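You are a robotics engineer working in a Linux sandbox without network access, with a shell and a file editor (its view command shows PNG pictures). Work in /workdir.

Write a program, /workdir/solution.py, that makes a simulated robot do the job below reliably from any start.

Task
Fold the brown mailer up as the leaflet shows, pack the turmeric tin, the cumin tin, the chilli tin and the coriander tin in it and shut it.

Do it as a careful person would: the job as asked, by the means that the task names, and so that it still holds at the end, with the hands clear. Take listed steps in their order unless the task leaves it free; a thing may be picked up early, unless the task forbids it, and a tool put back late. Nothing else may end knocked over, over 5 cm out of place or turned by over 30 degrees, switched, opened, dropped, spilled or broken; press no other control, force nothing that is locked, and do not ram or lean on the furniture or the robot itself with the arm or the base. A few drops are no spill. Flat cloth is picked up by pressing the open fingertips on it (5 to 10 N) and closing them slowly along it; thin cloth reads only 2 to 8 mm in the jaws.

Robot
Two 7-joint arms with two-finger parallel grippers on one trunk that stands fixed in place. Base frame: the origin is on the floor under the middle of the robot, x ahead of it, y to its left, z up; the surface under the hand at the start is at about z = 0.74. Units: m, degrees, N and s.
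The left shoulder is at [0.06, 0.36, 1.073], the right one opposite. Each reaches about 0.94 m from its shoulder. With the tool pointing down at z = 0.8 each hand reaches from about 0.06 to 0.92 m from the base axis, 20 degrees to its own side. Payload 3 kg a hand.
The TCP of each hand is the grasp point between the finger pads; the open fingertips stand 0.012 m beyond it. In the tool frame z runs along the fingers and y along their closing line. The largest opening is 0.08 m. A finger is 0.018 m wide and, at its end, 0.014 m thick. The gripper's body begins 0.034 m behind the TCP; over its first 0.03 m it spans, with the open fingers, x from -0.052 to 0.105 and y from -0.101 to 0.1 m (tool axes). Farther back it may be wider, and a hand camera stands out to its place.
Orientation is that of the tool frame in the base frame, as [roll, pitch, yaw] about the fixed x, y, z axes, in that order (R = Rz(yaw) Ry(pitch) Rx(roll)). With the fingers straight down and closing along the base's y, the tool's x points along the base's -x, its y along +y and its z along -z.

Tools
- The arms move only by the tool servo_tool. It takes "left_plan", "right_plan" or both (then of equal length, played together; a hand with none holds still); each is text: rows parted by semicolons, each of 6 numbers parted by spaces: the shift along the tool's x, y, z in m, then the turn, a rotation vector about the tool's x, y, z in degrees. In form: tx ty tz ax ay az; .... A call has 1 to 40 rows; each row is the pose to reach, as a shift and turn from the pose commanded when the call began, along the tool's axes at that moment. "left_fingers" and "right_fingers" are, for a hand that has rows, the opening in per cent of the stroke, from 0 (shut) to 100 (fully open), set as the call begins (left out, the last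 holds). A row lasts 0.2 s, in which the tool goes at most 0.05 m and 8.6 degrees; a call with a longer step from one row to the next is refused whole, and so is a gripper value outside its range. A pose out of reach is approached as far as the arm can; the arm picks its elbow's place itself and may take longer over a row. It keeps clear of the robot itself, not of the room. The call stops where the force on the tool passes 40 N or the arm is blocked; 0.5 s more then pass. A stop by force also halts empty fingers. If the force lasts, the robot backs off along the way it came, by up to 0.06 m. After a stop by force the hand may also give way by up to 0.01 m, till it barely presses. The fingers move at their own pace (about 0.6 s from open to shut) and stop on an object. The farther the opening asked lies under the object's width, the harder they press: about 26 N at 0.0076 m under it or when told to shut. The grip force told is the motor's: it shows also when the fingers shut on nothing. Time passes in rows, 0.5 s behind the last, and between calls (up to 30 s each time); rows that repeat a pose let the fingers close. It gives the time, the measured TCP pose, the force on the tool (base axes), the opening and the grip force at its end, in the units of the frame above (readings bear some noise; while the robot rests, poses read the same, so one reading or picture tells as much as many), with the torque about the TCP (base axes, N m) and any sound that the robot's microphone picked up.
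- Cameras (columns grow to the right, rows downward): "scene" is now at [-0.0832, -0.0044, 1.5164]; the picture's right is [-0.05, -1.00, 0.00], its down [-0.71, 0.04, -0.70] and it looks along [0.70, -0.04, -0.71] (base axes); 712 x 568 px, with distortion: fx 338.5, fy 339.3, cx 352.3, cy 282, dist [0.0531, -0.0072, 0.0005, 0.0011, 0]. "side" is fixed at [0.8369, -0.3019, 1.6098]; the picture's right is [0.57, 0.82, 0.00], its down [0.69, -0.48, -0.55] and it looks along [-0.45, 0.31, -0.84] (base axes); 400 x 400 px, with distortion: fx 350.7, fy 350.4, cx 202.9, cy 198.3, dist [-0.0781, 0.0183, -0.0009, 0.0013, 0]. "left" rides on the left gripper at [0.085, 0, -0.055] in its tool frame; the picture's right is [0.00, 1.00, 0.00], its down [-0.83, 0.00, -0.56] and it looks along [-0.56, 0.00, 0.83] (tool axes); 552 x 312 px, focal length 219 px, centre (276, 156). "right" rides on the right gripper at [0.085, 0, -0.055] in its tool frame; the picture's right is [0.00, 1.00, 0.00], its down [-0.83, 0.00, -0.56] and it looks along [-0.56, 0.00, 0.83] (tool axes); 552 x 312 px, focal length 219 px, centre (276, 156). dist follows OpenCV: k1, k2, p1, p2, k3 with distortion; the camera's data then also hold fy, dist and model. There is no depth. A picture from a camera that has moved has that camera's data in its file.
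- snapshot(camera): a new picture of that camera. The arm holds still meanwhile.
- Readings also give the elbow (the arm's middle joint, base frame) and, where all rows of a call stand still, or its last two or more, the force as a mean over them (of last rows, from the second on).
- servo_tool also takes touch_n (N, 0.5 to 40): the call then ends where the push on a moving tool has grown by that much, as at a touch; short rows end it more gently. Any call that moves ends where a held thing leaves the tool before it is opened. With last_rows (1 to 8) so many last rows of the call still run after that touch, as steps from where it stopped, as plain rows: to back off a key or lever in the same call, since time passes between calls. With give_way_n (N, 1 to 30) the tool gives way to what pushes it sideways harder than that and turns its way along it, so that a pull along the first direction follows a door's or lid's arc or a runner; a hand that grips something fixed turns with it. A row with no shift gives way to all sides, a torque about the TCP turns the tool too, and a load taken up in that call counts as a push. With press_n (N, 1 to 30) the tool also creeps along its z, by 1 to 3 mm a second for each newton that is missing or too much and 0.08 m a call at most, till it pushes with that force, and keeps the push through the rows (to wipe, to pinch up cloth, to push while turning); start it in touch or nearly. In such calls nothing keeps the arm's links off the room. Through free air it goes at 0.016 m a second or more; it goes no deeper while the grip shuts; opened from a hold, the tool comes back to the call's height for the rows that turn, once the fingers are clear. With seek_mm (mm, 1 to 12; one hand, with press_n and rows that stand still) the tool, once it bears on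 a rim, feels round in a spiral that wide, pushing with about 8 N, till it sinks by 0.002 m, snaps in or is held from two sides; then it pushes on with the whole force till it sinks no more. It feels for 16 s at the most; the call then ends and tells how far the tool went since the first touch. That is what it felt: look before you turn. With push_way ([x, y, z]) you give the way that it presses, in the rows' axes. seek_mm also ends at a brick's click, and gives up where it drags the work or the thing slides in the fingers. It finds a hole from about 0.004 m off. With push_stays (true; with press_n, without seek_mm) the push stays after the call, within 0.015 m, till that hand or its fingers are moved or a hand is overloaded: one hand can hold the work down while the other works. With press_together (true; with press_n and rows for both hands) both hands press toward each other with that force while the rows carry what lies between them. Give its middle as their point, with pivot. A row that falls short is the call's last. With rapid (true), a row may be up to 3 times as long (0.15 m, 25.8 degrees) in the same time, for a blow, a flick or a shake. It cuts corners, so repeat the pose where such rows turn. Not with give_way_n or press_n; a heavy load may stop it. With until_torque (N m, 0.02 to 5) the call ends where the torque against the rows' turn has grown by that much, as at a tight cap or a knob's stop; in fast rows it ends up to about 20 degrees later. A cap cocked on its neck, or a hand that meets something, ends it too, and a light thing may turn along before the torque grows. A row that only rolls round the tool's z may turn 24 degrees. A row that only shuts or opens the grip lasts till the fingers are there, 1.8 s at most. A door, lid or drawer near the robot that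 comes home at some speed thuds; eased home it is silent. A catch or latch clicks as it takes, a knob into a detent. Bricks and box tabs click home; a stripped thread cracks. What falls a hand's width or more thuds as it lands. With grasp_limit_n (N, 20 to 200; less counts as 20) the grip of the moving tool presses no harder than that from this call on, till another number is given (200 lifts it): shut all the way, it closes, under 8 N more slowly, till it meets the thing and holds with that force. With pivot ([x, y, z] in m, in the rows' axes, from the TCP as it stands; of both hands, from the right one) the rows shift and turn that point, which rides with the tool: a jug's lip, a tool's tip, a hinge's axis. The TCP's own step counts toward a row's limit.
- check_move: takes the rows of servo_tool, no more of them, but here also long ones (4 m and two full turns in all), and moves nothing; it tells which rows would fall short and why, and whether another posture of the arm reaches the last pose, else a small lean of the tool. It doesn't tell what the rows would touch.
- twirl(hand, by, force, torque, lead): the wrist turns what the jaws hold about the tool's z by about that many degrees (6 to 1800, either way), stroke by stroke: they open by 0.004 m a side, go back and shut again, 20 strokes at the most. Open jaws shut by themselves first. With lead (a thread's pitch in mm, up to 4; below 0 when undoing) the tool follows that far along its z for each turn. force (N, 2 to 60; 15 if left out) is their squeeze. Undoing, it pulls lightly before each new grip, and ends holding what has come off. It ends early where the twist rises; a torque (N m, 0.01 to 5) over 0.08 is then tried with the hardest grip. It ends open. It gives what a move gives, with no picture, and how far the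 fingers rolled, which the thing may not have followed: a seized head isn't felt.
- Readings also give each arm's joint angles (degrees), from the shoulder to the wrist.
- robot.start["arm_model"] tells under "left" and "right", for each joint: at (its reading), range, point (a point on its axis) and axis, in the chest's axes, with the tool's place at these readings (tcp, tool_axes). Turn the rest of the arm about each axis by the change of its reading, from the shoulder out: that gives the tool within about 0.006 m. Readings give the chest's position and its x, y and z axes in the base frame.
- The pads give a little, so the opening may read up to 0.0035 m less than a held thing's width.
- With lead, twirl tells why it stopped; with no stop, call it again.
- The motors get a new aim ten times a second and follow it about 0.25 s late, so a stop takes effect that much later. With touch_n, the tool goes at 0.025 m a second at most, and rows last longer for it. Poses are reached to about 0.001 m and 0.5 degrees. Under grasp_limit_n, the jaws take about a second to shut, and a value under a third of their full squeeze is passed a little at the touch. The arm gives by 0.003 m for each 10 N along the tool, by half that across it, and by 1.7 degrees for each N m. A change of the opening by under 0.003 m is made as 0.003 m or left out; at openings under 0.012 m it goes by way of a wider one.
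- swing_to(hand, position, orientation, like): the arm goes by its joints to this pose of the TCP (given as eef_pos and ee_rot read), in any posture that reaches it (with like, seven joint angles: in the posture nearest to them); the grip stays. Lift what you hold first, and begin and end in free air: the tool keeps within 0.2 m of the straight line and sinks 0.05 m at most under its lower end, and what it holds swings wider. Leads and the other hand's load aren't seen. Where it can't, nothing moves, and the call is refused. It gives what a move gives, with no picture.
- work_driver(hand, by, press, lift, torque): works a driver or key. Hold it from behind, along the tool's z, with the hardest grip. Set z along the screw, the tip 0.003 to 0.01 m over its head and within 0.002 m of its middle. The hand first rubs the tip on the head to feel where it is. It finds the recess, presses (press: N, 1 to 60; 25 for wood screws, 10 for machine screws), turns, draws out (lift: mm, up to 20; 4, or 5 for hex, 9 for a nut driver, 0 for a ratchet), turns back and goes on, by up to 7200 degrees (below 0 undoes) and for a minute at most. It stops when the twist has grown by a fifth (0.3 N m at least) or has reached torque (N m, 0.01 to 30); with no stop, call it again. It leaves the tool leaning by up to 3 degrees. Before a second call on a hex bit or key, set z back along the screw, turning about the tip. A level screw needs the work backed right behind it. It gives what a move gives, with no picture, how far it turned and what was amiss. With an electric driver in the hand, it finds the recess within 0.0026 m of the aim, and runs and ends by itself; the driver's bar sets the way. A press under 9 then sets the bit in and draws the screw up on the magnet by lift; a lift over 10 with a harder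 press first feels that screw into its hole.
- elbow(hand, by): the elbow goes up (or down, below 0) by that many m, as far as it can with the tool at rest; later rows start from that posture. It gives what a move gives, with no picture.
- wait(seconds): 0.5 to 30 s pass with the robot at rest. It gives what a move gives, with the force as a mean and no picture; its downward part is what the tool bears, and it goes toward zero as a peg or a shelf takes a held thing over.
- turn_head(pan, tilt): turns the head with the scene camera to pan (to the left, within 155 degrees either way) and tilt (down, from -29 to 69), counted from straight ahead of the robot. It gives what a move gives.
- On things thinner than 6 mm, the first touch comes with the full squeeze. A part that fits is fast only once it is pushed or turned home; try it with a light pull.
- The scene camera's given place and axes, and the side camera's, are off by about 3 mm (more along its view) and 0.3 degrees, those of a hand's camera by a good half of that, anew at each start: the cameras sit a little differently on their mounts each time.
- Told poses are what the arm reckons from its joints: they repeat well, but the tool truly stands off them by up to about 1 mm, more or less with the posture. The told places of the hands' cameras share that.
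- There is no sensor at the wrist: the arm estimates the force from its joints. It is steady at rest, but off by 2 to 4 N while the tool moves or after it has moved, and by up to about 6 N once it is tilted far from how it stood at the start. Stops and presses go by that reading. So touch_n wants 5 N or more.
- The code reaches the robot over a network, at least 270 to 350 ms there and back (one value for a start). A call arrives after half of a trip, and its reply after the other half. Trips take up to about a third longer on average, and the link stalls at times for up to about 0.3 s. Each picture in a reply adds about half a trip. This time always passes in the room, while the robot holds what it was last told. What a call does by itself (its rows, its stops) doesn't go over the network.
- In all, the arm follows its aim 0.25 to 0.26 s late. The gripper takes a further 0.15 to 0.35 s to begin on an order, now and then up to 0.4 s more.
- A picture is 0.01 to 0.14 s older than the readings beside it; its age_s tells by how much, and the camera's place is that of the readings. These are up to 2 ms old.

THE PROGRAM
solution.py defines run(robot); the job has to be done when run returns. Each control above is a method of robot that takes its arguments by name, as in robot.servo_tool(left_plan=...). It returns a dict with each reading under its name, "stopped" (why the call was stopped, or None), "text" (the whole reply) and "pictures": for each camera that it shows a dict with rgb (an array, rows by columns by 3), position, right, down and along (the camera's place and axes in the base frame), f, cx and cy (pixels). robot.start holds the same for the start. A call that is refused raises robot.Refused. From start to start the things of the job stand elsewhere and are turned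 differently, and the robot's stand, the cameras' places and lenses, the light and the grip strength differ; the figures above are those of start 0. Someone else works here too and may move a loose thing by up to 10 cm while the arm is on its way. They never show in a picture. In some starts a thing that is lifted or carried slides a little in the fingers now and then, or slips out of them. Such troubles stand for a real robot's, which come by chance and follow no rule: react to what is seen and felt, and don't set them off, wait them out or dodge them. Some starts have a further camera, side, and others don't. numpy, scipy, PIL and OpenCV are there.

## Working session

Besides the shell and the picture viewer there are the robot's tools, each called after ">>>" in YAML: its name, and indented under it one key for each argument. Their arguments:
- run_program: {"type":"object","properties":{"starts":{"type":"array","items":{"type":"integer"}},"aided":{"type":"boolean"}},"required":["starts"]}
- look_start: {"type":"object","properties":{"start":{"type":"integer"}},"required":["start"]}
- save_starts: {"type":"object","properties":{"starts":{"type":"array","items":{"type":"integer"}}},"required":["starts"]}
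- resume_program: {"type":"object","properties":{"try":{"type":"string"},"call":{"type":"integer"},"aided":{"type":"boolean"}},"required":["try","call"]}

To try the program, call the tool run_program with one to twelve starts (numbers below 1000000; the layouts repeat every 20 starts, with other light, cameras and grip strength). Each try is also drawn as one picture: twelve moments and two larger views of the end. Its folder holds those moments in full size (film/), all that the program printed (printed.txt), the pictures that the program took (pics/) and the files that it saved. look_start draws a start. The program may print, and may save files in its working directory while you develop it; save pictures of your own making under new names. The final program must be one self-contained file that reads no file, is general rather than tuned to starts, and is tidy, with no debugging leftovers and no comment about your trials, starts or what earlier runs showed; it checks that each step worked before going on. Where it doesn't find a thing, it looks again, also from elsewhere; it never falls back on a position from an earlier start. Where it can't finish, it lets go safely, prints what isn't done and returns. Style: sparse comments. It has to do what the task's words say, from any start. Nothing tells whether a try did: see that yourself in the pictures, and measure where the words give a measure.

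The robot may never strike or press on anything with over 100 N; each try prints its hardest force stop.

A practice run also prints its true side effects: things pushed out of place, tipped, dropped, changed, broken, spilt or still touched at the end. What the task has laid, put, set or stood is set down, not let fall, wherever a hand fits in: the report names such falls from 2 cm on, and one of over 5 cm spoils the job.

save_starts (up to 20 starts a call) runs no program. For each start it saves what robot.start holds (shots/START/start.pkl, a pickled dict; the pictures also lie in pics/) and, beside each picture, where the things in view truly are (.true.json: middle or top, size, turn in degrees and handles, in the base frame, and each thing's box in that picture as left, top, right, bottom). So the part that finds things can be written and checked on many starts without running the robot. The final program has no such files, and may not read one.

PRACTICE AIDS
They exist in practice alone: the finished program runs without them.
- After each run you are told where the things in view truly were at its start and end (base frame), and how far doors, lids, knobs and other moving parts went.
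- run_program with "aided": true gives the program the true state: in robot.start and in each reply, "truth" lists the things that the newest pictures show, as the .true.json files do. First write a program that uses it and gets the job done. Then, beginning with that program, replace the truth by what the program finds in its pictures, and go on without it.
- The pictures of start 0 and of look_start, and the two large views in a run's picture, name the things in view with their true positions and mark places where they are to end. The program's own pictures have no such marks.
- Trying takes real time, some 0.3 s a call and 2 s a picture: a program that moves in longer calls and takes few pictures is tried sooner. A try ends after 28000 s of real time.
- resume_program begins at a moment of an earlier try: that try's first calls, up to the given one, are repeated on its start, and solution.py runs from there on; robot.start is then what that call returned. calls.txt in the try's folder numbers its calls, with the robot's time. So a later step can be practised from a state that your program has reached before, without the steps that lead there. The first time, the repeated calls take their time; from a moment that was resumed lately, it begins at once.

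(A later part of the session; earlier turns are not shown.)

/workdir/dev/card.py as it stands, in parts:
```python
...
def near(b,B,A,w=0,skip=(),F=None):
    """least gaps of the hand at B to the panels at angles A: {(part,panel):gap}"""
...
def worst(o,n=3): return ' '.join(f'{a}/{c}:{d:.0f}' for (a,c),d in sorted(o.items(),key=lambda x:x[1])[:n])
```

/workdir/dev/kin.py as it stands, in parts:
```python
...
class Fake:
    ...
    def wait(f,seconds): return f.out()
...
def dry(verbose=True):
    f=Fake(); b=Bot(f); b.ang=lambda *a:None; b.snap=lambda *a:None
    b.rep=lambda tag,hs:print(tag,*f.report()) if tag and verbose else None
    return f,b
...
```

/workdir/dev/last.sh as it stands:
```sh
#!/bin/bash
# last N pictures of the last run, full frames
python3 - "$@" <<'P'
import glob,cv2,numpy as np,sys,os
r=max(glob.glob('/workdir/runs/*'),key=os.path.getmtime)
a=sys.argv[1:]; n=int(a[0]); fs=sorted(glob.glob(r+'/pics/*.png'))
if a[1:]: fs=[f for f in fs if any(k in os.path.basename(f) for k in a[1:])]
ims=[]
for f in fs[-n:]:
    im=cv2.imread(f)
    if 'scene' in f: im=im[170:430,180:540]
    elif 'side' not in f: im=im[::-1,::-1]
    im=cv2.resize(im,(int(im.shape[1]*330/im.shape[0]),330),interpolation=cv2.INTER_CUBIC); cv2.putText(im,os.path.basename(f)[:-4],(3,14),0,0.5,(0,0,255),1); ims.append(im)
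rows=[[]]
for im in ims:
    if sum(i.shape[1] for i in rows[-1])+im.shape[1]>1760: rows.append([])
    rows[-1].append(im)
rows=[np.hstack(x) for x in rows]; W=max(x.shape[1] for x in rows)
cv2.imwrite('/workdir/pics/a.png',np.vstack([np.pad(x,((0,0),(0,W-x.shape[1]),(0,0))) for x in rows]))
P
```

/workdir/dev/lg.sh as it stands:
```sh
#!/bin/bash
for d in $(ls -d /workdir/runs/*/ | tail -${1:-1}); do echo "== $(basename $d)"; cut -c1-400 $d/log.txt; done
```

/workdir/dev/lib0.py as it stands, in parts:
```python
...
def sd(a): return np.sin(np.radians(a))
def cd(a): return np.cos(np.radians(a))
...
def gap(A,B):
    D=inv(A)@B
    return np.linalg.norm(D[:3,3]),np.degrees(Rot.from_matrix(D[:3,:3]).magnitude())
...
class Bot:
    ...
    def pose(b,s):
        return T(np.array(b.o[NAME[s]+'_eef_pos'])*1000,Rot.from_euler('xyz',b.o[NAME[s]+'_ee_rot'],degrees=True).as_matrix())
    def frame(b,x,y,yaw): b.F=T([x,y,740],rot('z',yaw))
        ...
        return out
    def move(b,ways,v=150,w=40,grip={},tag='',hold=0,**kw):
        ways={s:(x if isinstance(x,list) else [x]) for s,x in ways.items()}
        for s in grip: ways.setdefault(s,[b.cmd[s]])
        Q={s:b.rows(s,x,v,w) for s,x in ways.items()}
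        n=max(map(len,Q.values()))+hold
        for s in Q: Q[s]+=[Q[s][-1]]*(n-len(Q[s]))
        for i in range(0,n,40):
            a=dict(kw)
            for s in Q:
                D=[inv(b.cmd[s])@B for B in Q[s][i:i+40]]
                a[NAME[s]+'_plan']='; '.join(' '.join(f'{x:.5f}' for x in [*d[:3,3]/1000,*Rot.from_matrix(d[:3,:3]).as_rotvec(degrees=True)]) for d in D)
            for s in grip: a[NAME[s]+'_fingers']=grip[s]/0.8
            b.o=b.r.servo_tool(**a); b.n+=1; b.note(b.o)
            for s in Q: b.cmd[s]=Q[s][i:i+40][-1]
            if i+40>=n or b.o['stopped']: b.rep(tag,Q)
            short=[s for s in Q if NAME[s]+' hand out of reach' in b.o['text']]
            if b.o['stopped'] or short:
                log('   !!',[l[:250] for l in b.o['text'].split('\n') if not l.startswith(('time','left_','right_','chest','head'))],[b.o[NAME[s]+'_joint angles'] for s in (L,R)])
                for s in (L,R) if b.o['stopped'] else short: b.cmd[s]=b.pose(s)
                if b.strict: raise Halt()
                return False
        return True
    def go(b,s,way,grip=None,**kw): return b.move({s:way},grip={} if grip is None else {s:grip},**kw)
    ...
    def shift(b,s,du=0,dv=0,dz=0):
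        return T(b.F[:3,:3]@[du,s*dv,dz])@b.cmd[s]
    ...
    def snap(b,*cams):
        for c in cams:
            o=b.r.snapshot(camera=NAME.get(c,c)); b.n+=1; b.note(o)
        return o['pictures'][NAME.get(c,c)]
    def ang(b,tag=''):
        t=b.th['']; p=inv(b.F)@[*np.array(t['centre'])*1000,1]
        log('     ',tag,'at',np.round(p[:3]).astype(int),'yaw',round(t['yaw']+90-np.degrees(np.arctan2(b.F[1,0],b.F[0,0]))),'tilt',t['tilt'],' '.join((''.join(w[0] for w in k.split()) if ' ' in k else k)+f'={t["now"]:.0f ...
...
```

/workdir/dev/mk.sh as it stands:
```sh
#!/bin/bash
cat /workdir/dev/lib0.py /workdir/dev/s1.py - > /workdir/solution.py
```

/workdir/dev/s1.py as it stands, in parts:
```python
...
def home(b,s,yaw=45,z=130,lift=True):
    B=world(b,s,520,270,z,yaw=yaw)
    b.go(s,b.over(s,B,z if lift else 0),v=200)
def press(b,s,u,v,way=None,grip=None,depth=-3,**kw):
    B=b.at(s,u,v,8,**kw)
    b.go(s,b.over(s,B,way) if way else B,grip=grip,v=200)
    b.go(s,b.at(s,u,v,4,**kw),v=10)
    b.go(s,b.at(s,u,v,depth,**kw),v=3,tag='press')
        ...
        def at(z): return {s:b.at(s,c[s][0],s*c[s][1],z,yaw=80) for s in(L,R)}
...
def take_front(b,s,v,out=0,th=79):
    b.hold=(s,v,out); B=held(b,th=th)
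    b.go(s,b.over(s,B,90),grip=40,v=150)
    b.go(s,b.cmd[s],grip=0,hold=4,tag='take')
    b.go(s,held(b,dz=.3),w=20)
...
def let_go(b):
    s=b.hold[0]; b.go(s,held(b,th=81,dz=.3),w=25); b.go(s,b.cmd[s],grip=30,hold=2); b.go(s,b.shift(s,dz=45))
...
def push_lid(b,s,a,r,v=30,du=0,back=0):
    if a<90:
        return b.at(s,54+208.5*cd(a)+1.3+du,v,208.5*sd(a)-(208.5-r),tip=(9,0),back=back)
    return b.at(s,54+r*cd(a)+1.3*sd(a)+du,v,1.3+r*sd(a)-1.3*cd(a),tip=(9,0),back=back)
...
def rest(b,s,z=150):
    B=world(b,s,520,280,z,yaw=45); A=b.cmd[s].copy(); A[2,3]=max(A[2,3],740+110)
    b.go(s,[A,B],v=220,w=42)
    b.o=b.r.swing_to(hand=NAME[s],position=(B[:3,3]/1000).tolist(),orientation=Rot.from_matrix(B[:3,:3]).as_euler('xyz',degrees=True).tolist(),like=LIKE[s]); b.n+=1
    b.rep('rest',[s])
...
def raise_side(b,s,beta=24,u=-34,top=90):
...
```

View /workdir/pics/a.png

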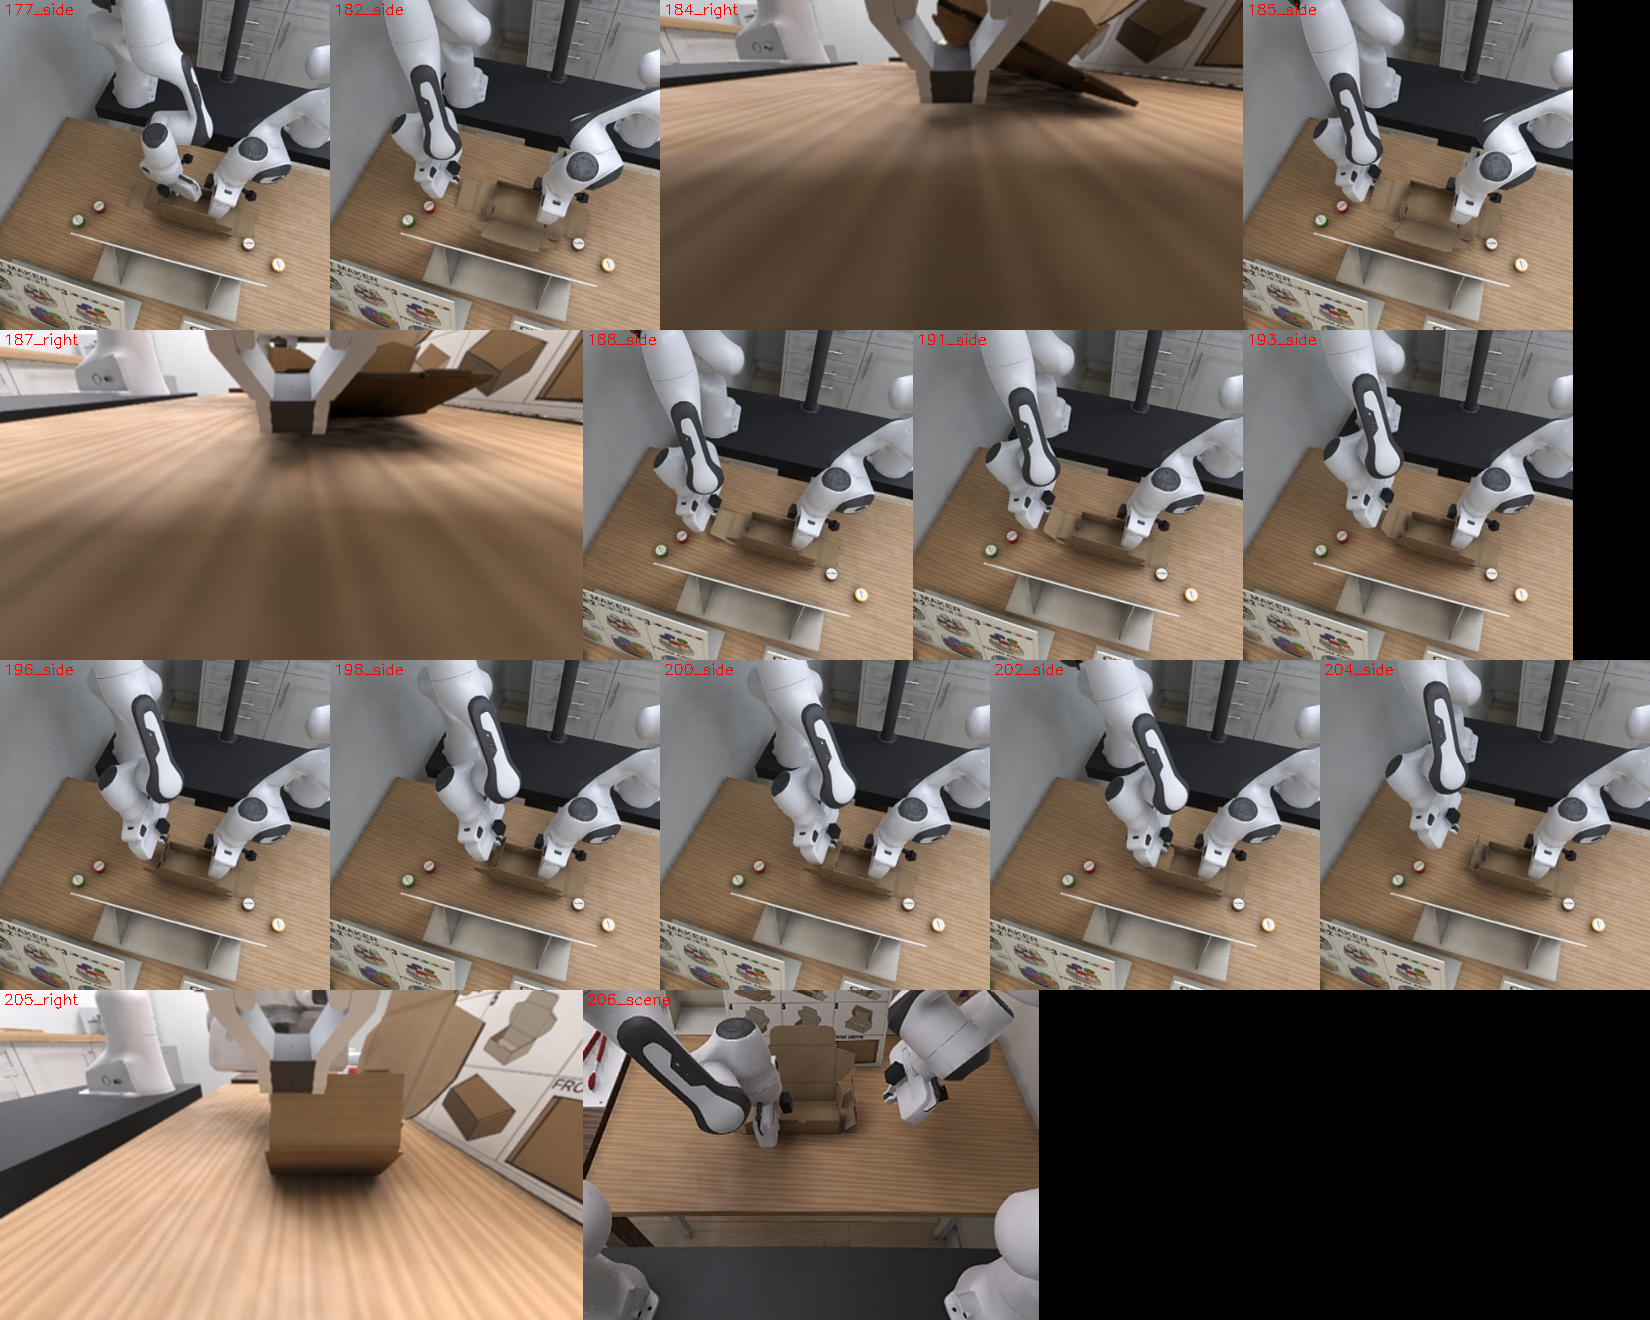

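```bash
cd /workdir
cat >> dev/s1.py <<'E'
def roll_side(b,s,u=0):
    def nose(v,z,w=52): return b.at(s,u,v,z,out=20,tip=(0,-w/2-14))
    def pad(v,z,w,out): return b.at(s,u,v,z,out=out,tip=(0,-w/2))
    def curl(phi,d): return 93-6*sd(phi/2)-d*sd(phi)+1.3*cd(phi),56.3+6*cd(phi/2)+d*cd(phi)+1.3*sd(phi)
    b.go(s,[nose(160,110),nose(140,82)],grip=52,v=120,tag='r0')
    b.go(s,[nose(115,89)]+[nose(*curl(p,d)) for p,d in((0,35),(20,36),(40,38),(60,42))],v=50,tag='r60'); b.snap('side'); b.ang()
    b.go(s,[pad(*curl(80,36),52,20),pad(*curl(95,38),52,18)],v=40,tag='r95'); b.snap(s,'side'); b.ang()
    for phi,out in((115,10),(130,3),(145,0),(160,0),(170,0)):
        v,z=curl(phi,38); w=(96-v)/cd(out)
        b.go(s,pad(v,z,w,out),grip=w,v=40,tag=f'r{phi}'); b.snap(s); b.ang()
    b.go(s,b.at(s,u,90,18),grip=0,hold=5,tag='pinch'); b.snap(s); b.ang()
    b.go(s,b.cmd[s],grip=30,hold=3); b.go(s,b.shift(s,dz=70),tag='up'); b.snap(s,'side','scene'); b.ang()
E
cat > dev/d1.py <<'E'
import sys; sys.path.insert(0,'/workdir/dev')
from card import *
exec(open('/workdir/dev/s1.py').read())
f,b=dry(); b.frame(500,0,0)
rest(b,L); rest(b,R); take_front(b,L,60,12)
raise_side(b,R); roll_side(b,R)
E
python3 dev/d1.py | tail -11
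dev/mk.sh <<'E'
def main(b):
    b.frame(500,0,0); b.hold=(L,60,12)
    roll_side(b,R)
E
tail -3 runs/031_start8/calls.txt
```

```text
off arms (73, 'box', 'box') stand 239 joint (25, 4, 'r') table (65, 'cam') wall 94
r0 arms (138, 'box', 'body') stand 266 joint (26, 4, 'r') table (82, 'body') wall 95
r60 arms (65, 'box', 'body') stand 271 joint (33, 4, 'r') table (84, 'body') wall 112
r95 arms (43, 'box', 'body') stand 262 joint (38, 4, 'r') table (67, 'body') wall 112
r115 arms (32, 'box', 'body') stand 259 joint (40, 4, 'r') table (69, 'body') wall 112
r130 arms (27, 'box', 'body') stand 257 joint (42, 4, 'r') table (75, 'body') wall 112
r145 arms (28, 'box', 'body') stand 254 joint (43, 4, 'r') table (73, 'body') wall 112
r160 arms (30, 'box', 'body') stand 252 joint (43, 4, 'r') table (67, 'body') wall 112
r170 arms (31, 'box', 'body') stand 251 joint (43, 4, 'r') table (65, 'body') wall 112
pinch arms (33, 'box', 'body') stand 250 joint (42, 4, 'r') table (63, 'body') wall 112
up arms (33, 'box', 'body') stand 250 joint (40, 4, 'r') table (63, 'body') wall 112
165 397.7 s snapshot
166 398.2 s snapshot
167 398.7 s snapshot
```

>>> resume_program:
  try: "031_start8"
  call: 165
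  aided: true

```text
start 8: the program ran to its end; ended at 416 s after 13 calls; force stops 0; side effects: kit front is still touched; kit right side is still touched; kit right inner is still touched; picture: runs/032_start8/film.png
truly, at the start (base frame, m): brown mailer middle [0.36, -0.059, 0.741], turned -74.0 degrees; turmeric tin middle [0.498, 0.28, 0.753], turned 157.0 degrees; brown mailer inside top [0.363, -0.058, 0.743], turned -74.0 degrees; cumin tin middle [0.472, 0.191, 0.753], turned 104.0 degrees; chilli tin middle [0.506, -0.215, 0.753], turned -12.0 degrees; coriander tin middle [0.645, -0.335, 0.753], turned -128.0 degrees; brown mailer left lid wing middle [0.488, 0.083, 0.741], turned to 0.0 degrees (shut 90.0, open 0.0); brown mailer left back ear middle [0.406, 0.072, 0.741], turned to 0.0 degrees (shut 90.0, open 0.0); brown mailer tuck flap middle [0.589, 0.005, 0.741], turned to -0.0 degrees (shut 90.0, open 0.0); brown mailer right inner wall middle [0.409, -0.235, 0.741], turned to 0.0 degrees (shut 90.0, open 0.0); leaflet middle [0.735, -0.014, 0.887], turned -89.0 degrees; brown mailer lid middle [0.515, -0.016, 0.741], turned to -0.0 degrees (shut 90.0, open 0.0); brown mailer left inner wall middle [0.311, 0.116, 0.741], turned to 0.0 degrees (shut 90.0, open 0.0); brown mailer right wall top middle [0.401, -0.205, 0.741], turned to 0.0 degrees (shut 90.0, open 0.0); brown mailer left wall top middle [0.319, 0.087, 0.741], turned to 0.0 degrees (shut 90.0, open 0.0); brown mailer right back ear middle [0.467, -0.147, 0.741], turned to 0.0 degrees (shut 90.0, open 0.0)
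truly, at the end (base frame, m): brown mailer middle [0.5, -0.001, 0.742], turned -90.0 degrees; turmeric tin middle [0.609, 0.29, 0.753], turned -158.0 degrees; brown mailer inside top [0.504, -0.001, 0.743], turned -90.0 degrees; cumin tin middle [0.57, 0.195, 0.753], turned 102.0 degrees; chilli tin middle [0.58, -0.289, 0.753], turned -27.0 degrees; coriander tin middle [0.645, -0.335, 0.753], turned -128.0 degrees; brown mailer right inner wall middle [0.5, -0.073, 0.78], turned to 96.1 degrees (shut 90.0, open 0.0); brown mailer right wall top middle [0.5, -0.092, 0.799], turned to 45.7 degrees (shut 90.0, open 0.0); brown mailer right outer wall middle [0.5, -0.094, 0.769], turned to 89.4 degrees (shut 90.0, open 0.0); brown mailer right front ear middle [0.47, -0.091, 0.768], turned to 89.5 degrees (shut 90.0, open 0.0); brown mailer right back ear middle [0.539, -0.09, 0.773], turned to 91.1 degrees (shut 90.0, open 0.0); brown mailer left front ear middle [0.446, 0.113, 0.768], turned to 0.1 degrees (shut 90.0, open 0.0); brown mailer front wall middle [0.446, -0.001, 0.769], turned to 90.3 degrees (shut 90.0, open 0.0); brown mailer left outer wall middle [0.5, 0.12, 0.742], turned to 0.4 degrees (shut 90.0, open 0.0); brown mailer back wall middle [0.562, -0.001, 0.768], turned to 74.0 degrees (shut 90.0, open 0.0); brown mailer right lid wing middle [0.581, -0.103, 0.846], turned to 0.2 degrees (shut 90.0, open 0.0)
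truly, parts that move: brown mailer left lid wing turns from 90 (shut) to 0 (open) degrees: 0 at the start, 0 to 0.6 on the way, 0.6 at the end; brown mailer left back ear turns from 90 (shut) to 0 (open) degrees: 0 at the start, -1.2 to 0 on the way, -1.2 at the end; brown mailer tuck flap turns from 90 (shut) to 0 (open) degrees: -0 at the start, -0 to -0 on the way, -0 at the end; brown mailer right inner wall turns from 90 (shut) to 0 (open) degrees: 0 at the start, 0 to 96.1 on the way, 96.1 at the end; brown mailer lid turns from 90 (shut) to 0 (open) degrees: -0 at the start, -0 to 2.9 on the way, 2.9 at the end; brown mailer left inner wall turns from 90 (shut) to 0 (open) degrees: 0 at the start, 0 to 0.1 on the way, 0.1 at the end; brown mailer right wall top turns from 90 (shut) to 0 (open) degrees: 0 at the start, 0 to 61.9 on the way, 45.7 at the end; brown mailer left wall top turns from 90 (shut) to 0 (open) degrees: 0 at the start, -0.1 to 0 on the way, -0.1 at the end
```

```bash
cd /workdir; dev/lg.sh; dev/last.sh 10 right scene
```

```text
== 032_start8
[1] r0 t=402 r F[ 0 -1  1] w51.7  
[2] r60 t=405 r F[ 1 -1  2] w51.7  
       at [ 0 -1  2] yaw 0 tilt 0 bw=73? fw=90 rbe=87 rfe=89 riw=27 row=84 rwt=42
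[4] r95 t=408 r F[-1 -1  2] w51.7  
       at [ 0 -1  1] yaw 0 tilt 0 bw=73 fw=90 rbe=97 rfe=90 riw=38 row=90 rwt=55
[7] r115 t=410 r F[-1 -1  4] w43.7  
       at [ 0 -1  1] yaw 0 tilt 0 bw=74 fw=90 rbe=97 rfe=90 riw=55 row=90 rwt=58
[9] r130 t=412 r F[ 1 -1  4] w36.7  
       at [ 0 -1  1] yaw 0 tilt 0 bw=74 fw=90 rbe=93 rfe=90 riw=78 row=90 rwt=52
[11] r145 t=415 r F[1 1 3] w31.5 stopped in row 1 (right hand): the held thing left the tool; the commanded pose is now the 
   !! ["right joints allow a turn about the tool's z of: [120.0, -280.0]", 'stopped in row 1 (right hand): the held thing left the tool; the commanded pose is now the measured one'] [[-14.8, 33.1, 41.3, 139.4, -43.6, 14.4, -26.9], [43.6, 27.4, -9.7, 131.5, 12.7, 21.6, 23.2]]
HALT
```

View /workdir/pics/a.png

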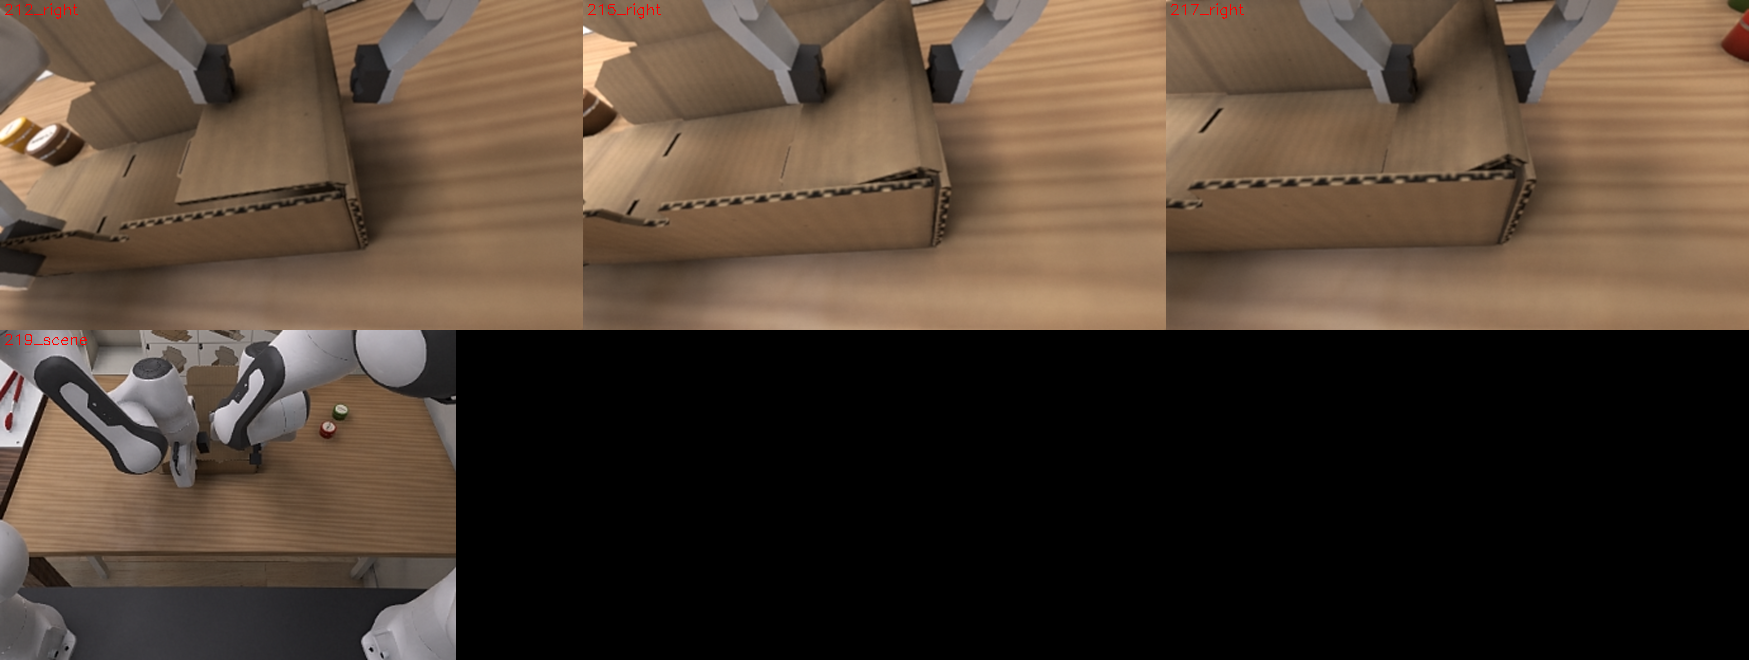

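```bash
cd /workdir; python3 - <<'E'
s=open('dev/lib0.py').read()
s=s.replace("""            if b.o['stopped'] or short:
""","""            if 'held thing left' in (b.o['stopped'] or '') and not short and again:
                for s in Q: b.cmd[s]=b.pose(s)
                k=min(range(i,min(n,i+40)),key=lambda j:sum(gap(Q[s][j],b.cmd[s])[0] for s in Q))
                return b.move({s:Q[s][k:] for s in Q},v=v,w=w,grip=grip,tag=tag,again=again-1,**kw)
            if b.o['stopped'] or short:
""").replace("tag='',hold=0,**kw):\n        ways","tag='',hold=0,again=3,**kw):\n        ways")
open('dev/lib0.py','w').write(s)
E
dev/mk.sh <<'E'
def main(b):
    b.frame(500,0,0); b.hold=(L,60,12)
    roll_side(b,R)
E
```

```text
(no output)
```

>>> resume_program:
  try: "031_start8"
  call: 165
  aided: true

```text
start 8: the program ran to its end; ended at 430 s after 24 calls; force stops 0; side effects: kit front is still touched; picture: runs/033_start8/film.png
truly, at the start (base frame, m): brown mailer middle [0.36, -0.059, 0.741], turned -74.0 degrees; turmeric tin middle [0.498, 0.28, 0.753], turned 157.0 degrees; brown mailer inside top [0.363, -0.058, 0.743], turned -74.0 degrees; cumin tin middle [0.472, 0.191, 0.753], turned 104.0 degrees; chilli tin middle [0.506, -0.215, 0.753], turned -12.0 degrees; coriander tin middle [0.645, -0.335, 0.753], turned -128.0 degrees; brown mailer left lid wing middle [0.488, 0.083, 0.741], turned to 0.0 degrees (shut 90.0, open 0.0); brown mailer left back ear middle [0.406, 0.072, 0.741], turned to 0.0 degrees (shut 90.0, open 0.0); brown mailer tuck flap middle [0.589, 0.005, 0.741], turned to -0.0 degrees (shut 90.0, open 0.0); brown mailer right inner wall middle [0.409, -0.235, 0.741], turned to 0.0 degrees (shut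 90.0, open 0.0); leaflet middle [0.735, -0.014, 0.887], turned -89.0 degrees; brown mailer lid middle [0.515, -0.016, 0.741], turned to -0.0 degrees (shut 90.0, open 0.0); brown mailer left inner wall middle [0.311, 0.116, 0.741], turned to 0.0 degrees (shut 90.0, open 0.0); brown mailer right wall top middle [0.401, -0.205, 0.741], turned to 0.0 degrees (shut 90.0, open 0.0); brown mailer left wall top middle [0.319, 0.087, 0.741], turned to 0.0 degrees (shut 90.0, open 0.0); brown mailer right back ear middle [0.467, -0.147, 0.741], turned to 0.0 degrees (shut 90.0, open 0.0)
truly, at the end (base frame, m): brown mailer middle [0.5, -0.001, 0.742], turned -90.0 degrees; turmeric tin middle [0.609, 0.29, 0.753], turned -158.0 degrees; brown mailer inside top [0.504, -0.001, 0.743], turned -90.0 degrees; cumin tin middle [0.57, 0.195, 0.753], turned 102.0 degrees; chilli tin middle [0.58, -0.289, 0.753], turned -27.0 degrees; coriander tin middle [0.645, -0.335, 0.753], turned -128.0 degrees; brown mailer right inner wall middle [0.5, -0.106, 0.804], turned to 68.6 degrees (shut 90.0, open 0.0); brown mailer left front ear middle [0.446, 0.113, 0.768], turned to 0.1 degrees (shut 90.0, open 0.0); brown mailer right wall top middle [0.5, -0.129, 0.788], turned to 31.8 degrees (shut 90.0, open 0.0); brown mailer front wall middle [0.446, -0.001, 0.769], turned to 90.4 degrees (shut 90.0, open 0.0); brown mailer right lid wing middle [0.575, -0.103, 0.848], turned to 0.2 degrees (shut 90.0, open 0.0); brown mailer right back ear middle [0.537, -0.096, 0.772], turned to 76.7 degrees (shut 90.0, open 0.0); brown mailer right front ear middle [0.47, -0.092, 0.768], turned to 87.2 degrees (shut 90.0, open 0.0); brown mailer right outer wall middle [0.5, -0.111, 0.763], turned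 to 51.1 degrees (shut 90.0, open 0.0); brown mailer left outer wall middle [0.5, 0.12, 0.742], turned to 0.4 degrees (shut 90.0, open 0.0); brown mailer left wall top middle [0.5, 0.151, 0.742], turned to -0.1 degrees (shut 90.0, open 0.0)
truly, parts that move: brown mailer left lid wing turns from 90 (shut) to 0 (open) degrees: 0 at the start, 0 to 0 on the way, 0 at the end; brown mailer left back ear turns from 90 (shut) to 0 (open) degrees: 0 at the start, -1.2 to 0 on the way, -1.2 at the end; brown mailer tuck flap turns from 90 (shut) to 0 (open) degrees: -0 at the start, -0 to -0 on the way, -0 at the end; brown mailer right inner wall turns from 90 (shut) to 0 (open) degrees: 0 at the start, 0 to 118.8 on the way, 68.6 at the end; brown mailer lid turns from 90 (shut) to 0 (open) degrees: -0 at the start, -0 to -0 on the way, -0 at the end; brown mailer left inner wall turns from 90 (shut) to 0 (open) degrees: 0 at the start, 0 to 0.1 on the way, 0.1 at the end; brown mailer right wall top turns from 90 (shut) to 0 (open) degrees: 0 at the start, 0 to 58.4 on the way, 31.8 at the end; brown mailer left wall top turns from 90 (shut) to 0 (open) degrees: 0 at the start, -0.1 to 0 on the way, -0.1 at the end
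```

```bash
cd /workdir; dev/lg.sh; dev/last.sh 6 right scene
```

```text
== 033_start8
[1] r0 t=402 r F[ 0 -1  1] w51.7  
[2] r60 t=405 r F[ 1 -1  1] w51.7  
       at [ 0 -1  2] yaw 0 tilt 0 bw=73? fw=90 rbe=88 rfe=89 riw=26 row=85 rwt=41
[4] r95 t=407 r F[-1 -1  1] w51.7  
       at [ 0 -1  1] yaw 0 tilt 0 bw=73 fw=90 rbe=96 rfe=90 riw=38 row=90 rwt=56
[7] r115 t=410 r F[-1 -2  4] w43.9  
       at [ 0 -1  1] yaw 0 tilt 0 bw=74 fw=90 rbe=97 rfe=90 riw=55 row=90 rwt=58
[9] r130 t=412 r F[ 0 -1  5] w39.0  
       at [ 0 -1  1] yaw 0 tilt 0 bw=74 fw=90 rbe=93 rfe=90 riw=76 row=89 rwt=53
[11] r145 t=415 r F[0 3 2] w32.5 stopped in row 1 (right hand): the held thing left the tool; the commanded pose is now the 
[12] r145 t=416 r F[1 0 6] w31.7  
       at [ 0 -1  1] yaw 0 tilt 0 bw=74 fw=90 rbe=89 rfe=89 riw=101 row=89 rwt=43
[14] r160 t=418 r F[ 0  4 10] w26.8  
       at [ 0 -1  1] yaw 0 tilt 0 bw=74 fw=90 rbe=89 rfe=89 riw=110 row=89 rwt=40
[16] r170 t=420 r F[-1  4 14] w22.9 ERR[0.9 3.  5.7] 0.6  
       at [ 0 -1  1] yaw 0 tilt 0 bw=75 fw=90 rbe=89 rfe=90 riw=115 row=90 rwt=41
[18] pinch t=423 r F[ 0  6 10] w16.1  
       at [ 0 -1  1] yaw 0 tilt 0 bw=76 fw=90 rbe=90 rfe=90 riw=118 row=90 rwt=49
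[20]  t=427 r F[1 2 4] w30.4 ERR[1.  2.3 4.6] 1.1  
[21] up t=428 r F[ 0 -1  0] w29.9  
       at [ 0 -1  2] yaw 0 tilt 0 bw=78? fw=90 rbe=77 rfe=87 riw=69 row=51 rwt=32
```

View /workdir/pics/a.png

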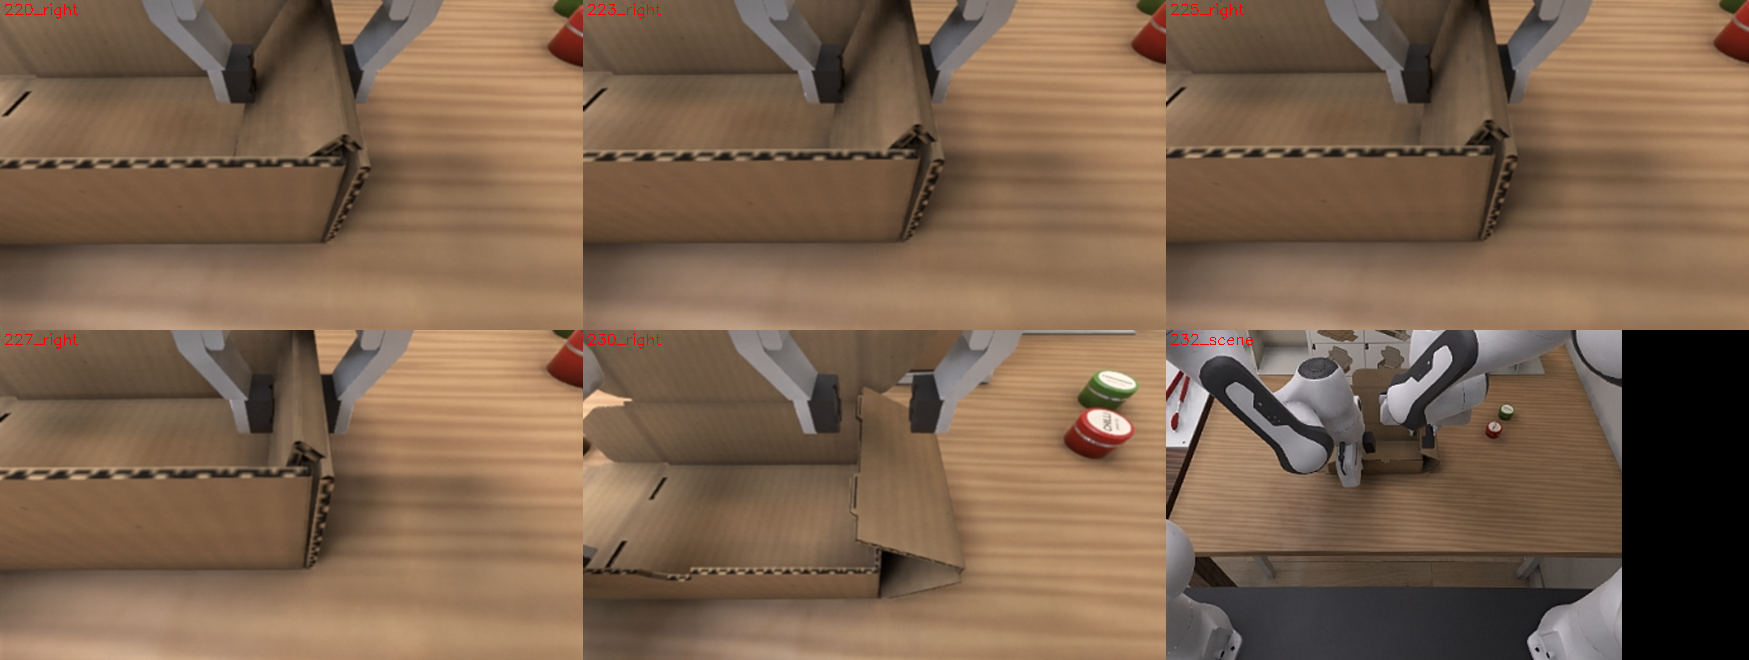

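```bash
cd /workdir; grep -hE "fw=1[3-9][0-9]|bw=1[2-9][0-9]" runs/0*/log.txt | cut -c1-150 | tail -20; echo; grep -lE "fw=1[4-9][0-9]" runs/0*/log.txt; tail -22 runs/026_start8/log.txt | cut -c1-170; grep -n "" runs/026_start8/calls.txt | sed -n 85,116p | tr '\n' ';'
```

```text
       at [ 2 -1  1] yaw 1 tilt 0 fw=132

[9] bent t=202 r F[-2 -2 -1] w2.9  
       at [30 -1 48] yaw 0 tilt 58 bw=58 fw=76 low=2
[11] back t=216 r F[ 2 -2  0] w2.9  
[13] down t=221 r F[ 0 -1  2] w2.9  
       at [ 2 -1  2] yaw 0 tilt 0 bw=30? fw=89
[16] press t=231 l F[-2  3 24] w50.4  
[21] behind t=241 r F[0 0 2] w0.0  
[22] 92 t=245 r F[ 2 -2  0] w0.0  
       at [ 0 -1  2] yaw -1 tilt 0 bw=84 fw=79? lid=11
[24] 124 t=248 r F[2 0 0] w0.0  
       at [ 0 -1  2] yaw -1 tilt 0 bw=84? fw=79 lid=10
[26] 148 t=251 r F[2 0 1] w0.0  
       at [ 0 -1  2] yaw -1 tilt 0 bw=84? fw=79 lbe=-2 lid=16 tf=2
       at [ 1 -2  2] yaw -1 tilt 0 bw=84? fw=79 lbe=-4 lid=15 tf=2
[29] off t=287 r F[0 0 0] w0.0  
       at [ 0 -1  1] yaw -1 tilt 0 bw=80? fw=79? lid=5? tf=2?
[35] rest t=297 l F[ 0 -1  0] w50.4  
[37] rest t=300 r F[ 0  0 -1] w0.0  
[39] take t=306 l F[1 0 2] w2.9  
[41] moved t=310 l F[0 0 0] w2.9  
       at [ 0 -1  3] yaw 0 tilt 1 bw=78 fw=90 lid=4 tf=2?
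       at [ 0 -1  3] yaw 0 tilt 1 bw=78 fw=90 lid=4 tf=2?
85:85 218.3 s servo_tool;86:86 221.2 s servo_tool;87:87 226.1 s servo_tool;88:88 227.4 s servo_tool;89:89 231.1 s servo_tool;90:90 232.5 s servo_tool;91:91 234.4 s servo_tool;92:92 235.9 s servo_tool;93:93 239.5 s servo_tool;94:94 241.1 s servo_tool;95:95 245.4 s servo_tool;96:96 245.8 s snapshot;97:97 248.5 s servo_tool;98:98 248.8 s snapshot;99:99 251.1 s servo_tool;100:100 251.5 s snapshot;101:101 282.6 s wait;102:102 287.1 s servo_tool;103:103 289.5 s servo_tool;104:104 291.7 s servo_tool;105:105 293.2 s servo_tool;106:106 293.6 s snapshot;107:107 296.2 s servo_tool;108:108 297.4 s swing_to;109:109 298.6 s servo_tool;110:110 299.8 s swing_to;111:111 303.9 s servo_tool;112:112 306.2 s servo_tool;113:113 307.7 s servo_tool;114:114 310.5 s servo_tool;115:115 310.9 s snapshot;
```

```bash
cd /workdir; cat >> dev/s1.py <<'E'
def crush(b,tops=(145,155,165),t=5):
    b.go(P,[push_lid(b,P,a,r,back=k) for a,r,k in((144,150,15),(140,100,25),(136,60,27),(134,45,27))],v=60,tag='slid'); b.snap('side',H); b.ang()
    for a in tops:
        b.go(P,[push_lid(b,P,x,45,back=27) for x in(a-5,a)],v=20,tag=str(a)); b.snap('side',H); b.ang()
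    b.wait(t)
    b.go(P,[push_lid(b,P,x,45,back=np.interp(x,[90,135],[50,27])) for x in range(tops[-1]-10,84,-10)]+[b.at(P,85,30,50,back=50),b.at(P,130,30,100,back=30)],v=60,tag='off'); b.snap('side',H,'scene'); b.ang()
E
cat > dev/d1.py <<'E'
import sys; sys.path.insert(0,'/workdir/dev')
from card import *
exec(open('/workdir/dev/s1.py').read())
f,b=dry(); b.frame(394,-40,0)
take_front(b,P,65); home(b,H,yaw=90); press(b,H,0,194,way=70,grip=50,yaw=90,depth=-4);let_go(b)
b.go(P,[b.at(P,100,150,170,yaw=45),b.at(P,255,30,150)],v=200)
b.go(P,[push_lid(b,P,a,188) for a in range(28,149,4)],tag='x')
crush(b)
for a,k in((134,27),(150,27),(165,27),(110,40),(90,50)):
    print(a,worst(near(b,push_lid(b,P,a,45,back=k),dict(fw=79,bw=a,lid=min(5,150-a)),skip=['bw'])))
E
python3 dev/d1.py | tail -12
```

```text
press arms (156, 'bulge', 'l6') stand 110 joint (17, 4, 'l') table (41, 'body') wall 112
x arms (66, 'bulge', 'body') stand 106 joint (12, 4, 'r') table (70, 'body') wall 94
slid arms (70, 'bulge', 'body') stand 174 joint (16, 4, 'r') table (57, 'box') wall 112
145 arms (81, 'box', 'body') stand 237 joint (48, 4, 'r') table (51, 'box') wall 112
155 arms (79, 'box', 'body') stand 230 joint (48, 4, 'r') table (44, 'box') wall 112
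165 arms (78, 'box', 'body') stand 224 joint (48, 4, 'r') table (37, 'box') wall 112
off arms (79, 'box', 'body') stand 230 joint (48, 4, 'r') table (35, 'box') wall 112
134 f+/lid:9 f-/lid:9 f+/base:24
150 f+/lid:9 f-/lid:9 f+/base:14
165 f+/base:4 f-/base:4 f/table:6
110 f+/lid:8 f-/lid:8 cam/lid:15
90 cam/tf:-5 cam/lid:-5 f+/lid:7
```

```bash
cd /workdir; python3 - <<'E'
s=open('dev/s1.py').read(); s=s[:s.index('def crush')]
s+='''def crush(b,tops=(145,155,165),t=5):
    def on(a): return push_lid(b,P,a,45,back=np.interp(a,[90,135,165],[55,27,10]))
    b.go(P,[push_lid(b,P,a,r,back=k) for a,r,k in((144,150,15),(140,100,25),(136,60,27),(134,45,27))],v=60,tag='slid'); b.snap('side',H); b.ang()
    for a in tops:
        b.go(P,[on(a-5),on(a)],v=20,tag=str(a)); b.snap('side',H); b.ang()
    b.wait(t)
    b.go(P,[on(x) for x in range(tops[-1]-10,84,-10)]+[b.at(P,85,30,50,back=55),b.at(P,130,30,100,back=30)],v=60,tag='off'); b.snap('side',H,'scene'); b.ang()
'''
open('dev/s1.py','w').write(s)
E
dev/mk.sh <<'E'
def main(b):
    b.frame(394,-40,0)
    crush(b)
    b.wait(30); b.snap(H); b.ang()
E
```

```text
(no output)
```

>>> resume_program:
  try: "026_start8"
  call: 100
  aided: true

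```text
start 8: the program ran to its end; ended at 308 s after 19 calls; force stops 0; side effects: kit left inner is still touched; picture: runs/034_start8/film.png
truly, at the start (base frame, m): brown mailer middle [0.36, -0.059, 0.741], turned -74.0 degrees; turmeric tin middle [0.498, 0.28, 0.753], turned 157.0 degrees; brown mailer inside top [0.363, -0.058, 0.743], turned -74.0 degrees; cumin tin middle [0.472, 0.191, 0.753], turned 104.0 degrees; chilli tin middle [0.506, -0.215, 0.753], turned -12.0 degrees; coriander tin middle [0.645, -0.335, 0.753], turned -128.0 degrees; brown mailer left lid wing middle [0.488, 0.083, 0.741], turned to 0.0 degrees (shut 90.0, open 0.0); brown mailer left back ear middle [0.406, 0.072, 0.741], turned to 0.0 degrees (shut 90.0, open 0.0); brown mailer tuck flap middle [0.589, 0.005, 0.741], turned to -0.0 degrees (shut 90.0, open 0.0); brown mailer right inner wall middle [0.409, -0.235, 0.741], turned to 0.0 degrees (shut 90.0, open 0.0); leaflet middle [0.735, -0.014, 0.887], turned -89.0 degrees; brown mailer lid middle [0.515, -0.016, 0.741], turned to -0.0 degrees (shut 90.0, open 0.0); brown mailer left inner wall middle [0.311, 0.116, 0.741], turned to 0.0 degrees (shut 90.0, open 0.0); brown mailer right wall top middle [0.401, -0.205, 0.741], turned to 0.0 degrees (shut 90.0, open 0.0); brown mailer left wall top middle [0.319, 0.087, 0.741], turned to 0.0 degrees (shut 90.0, open 0.0); brown mailer right back ear middle [0.467, -0.147, 0.741], turned to 0.0 degrees (shut 90.0, open 0.0)
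truly, at the end (base frame, m): brown mailer middle [0.394, -0.042, 0.742], turned -91.0 degrees; turmeric tin middle [0.609, 0.29, 0.753], turned -158.0 degrees; brown mailer inside top [0.398, -0.042, 0.743], turned -91.0 degrees; cumin tin middle [0.555, 0.193, 0.753], turned 108.0 degrees; chilli tin middle [0.58, -0.289, 0.753], turned -27.0 degrees; coriander tin middle [0.645, -0.335, 0.753], turned -128.0 degrees; brown mailer left inner wall middle [0.397, 0.141, 0.741], turned to 0.1 degrees (shut 90.0, open 0.0); brown mailer left wall top middle [0.396, 0.11, 0.741], turned to -0.1 degrees (shut 90.0, open 0.0); brown mailer left outer wall middle [0.396, 0.079, 0.742], turned to -0.0 degrees (shut 90.0, open 0.0); brown mailer lid middle [0.436, -0.042, 0.848], turned to 1.9 degrees (shut 90.0, open 0.0); brown mailer left front ear middle [0.332, 0.073, 0.766], turned to 0.1 degrees (shut 90.0, open 0.0); brown mailer left back ear middle [0.461, 0.067, 0.769], turned to -35.3 degrees (shut 90.0, open 0.0); brown mailer right lid wing middle [0.435, -0.144, 0.849], turned to 0.2 degrees (shut 90.0, open 0.0); brown mailer back wall middle [0.446, -0.042, 0.769], turned to 95.6 degrees (shut 90.0, open 0.0); brown mailer tuck flap middle [0.426, -0.042, 0.924], turned to 1.1 degrees (shut 90.0, open 0.0); brown mailer right back ear middle [0.458, -0.152, 0.769], turned to -35.3 degrees (shut 90.0, open 0.0)
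truly, parts that move: brown mailer left lid wing turns from 90 (shut) to 0 (open) degrees: 0 at the start, 0 to 0.6 on the way, 0.6 at the end; brown mailer left back ear turns from 90 (shut) to 0 (open) degrees: 0 at the start, -35.3 to 0.8 on the way, -35.3 at the end; brown mailer tuck flap turns from 90 (shut) to 0 (open) degrees: -0 at the start, -0 to 2.2 on the way, 1.1 at the end; brown mailer right inner wall turns from 90 (shut) to 0 (open) degrees: 0 at the start, 0 to 0 on the way, -0 at the end; brown mailer lid turns from 90 (shut) to 0 (open) degrees: -0 at the start, -3 to 15.8 on the way, 1.9 at the end; brown mailer left inner wall turns from 90 (shut) to 0 (open) degrees: 0 at the start, 0 to 0.1 on the way, 0.1 at the end; brown mailer right wall top turns from 90 (shut) to 0 (open) degrees: 0 at the start, 0 to 0.1 on the way, 0.1 at the end; brown mailer left wall top turns from 90 (shut) to 0 (open) degrees: 0 at the start, -0.1 to 0.1 on the way, -0.1 at the end
```

```bash
cd /workdir; dev/lg.sh; dev/last.sh 7 left scene
```

```text
== 034_start8
[1] slid t=256 r F[ 0 -2  4] w0.0  
       at [ 0 -1  1] yaw -1 tilt 0 bw=133 fw=79 lid=3 tf=2?
[4] 145 t=258 r F[ 6  1 10] w0.0 ERR[ 3.  -0.1  3.2] 0.5  
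       at [ 0 -2  1] yaw -1 tilt 0 bw=140 fw=79 lbe=-8 lid=3 rbe=-8 tf=2?
[7] 155 t=261 r F[ 9  0 16] w0.0 ERR[4.3 0.1 6.2] 0.5  
       at [ 0 -2  1] yaw -1 tilt 0 bw=146 fw=79 lbe=-21 lid=3 rbe=-21 tf=2?
[10] 165 t=263 r F[ 6 -1 30] w0.0 ERR[ 5.3 -0.2 10.1] 0.7  
       at [ 0 -2  1] yaw -1 tilt 0 bw=151 fw=79 lbe=-35 lid=3 rbe=-35 tf=2?
[14] off t=274 r F[ 0  0 -1] w0.0  
       at [ 0 -2  2] yaw -1 tilt 0 bw=96 fw=67? lbe=-35 lid=2 rbe=-35
       at [ 0 -2  2] yaw -1 tilt 0 bw=96 fw=67? lbe=-35 lid=2 rbe=-35
```

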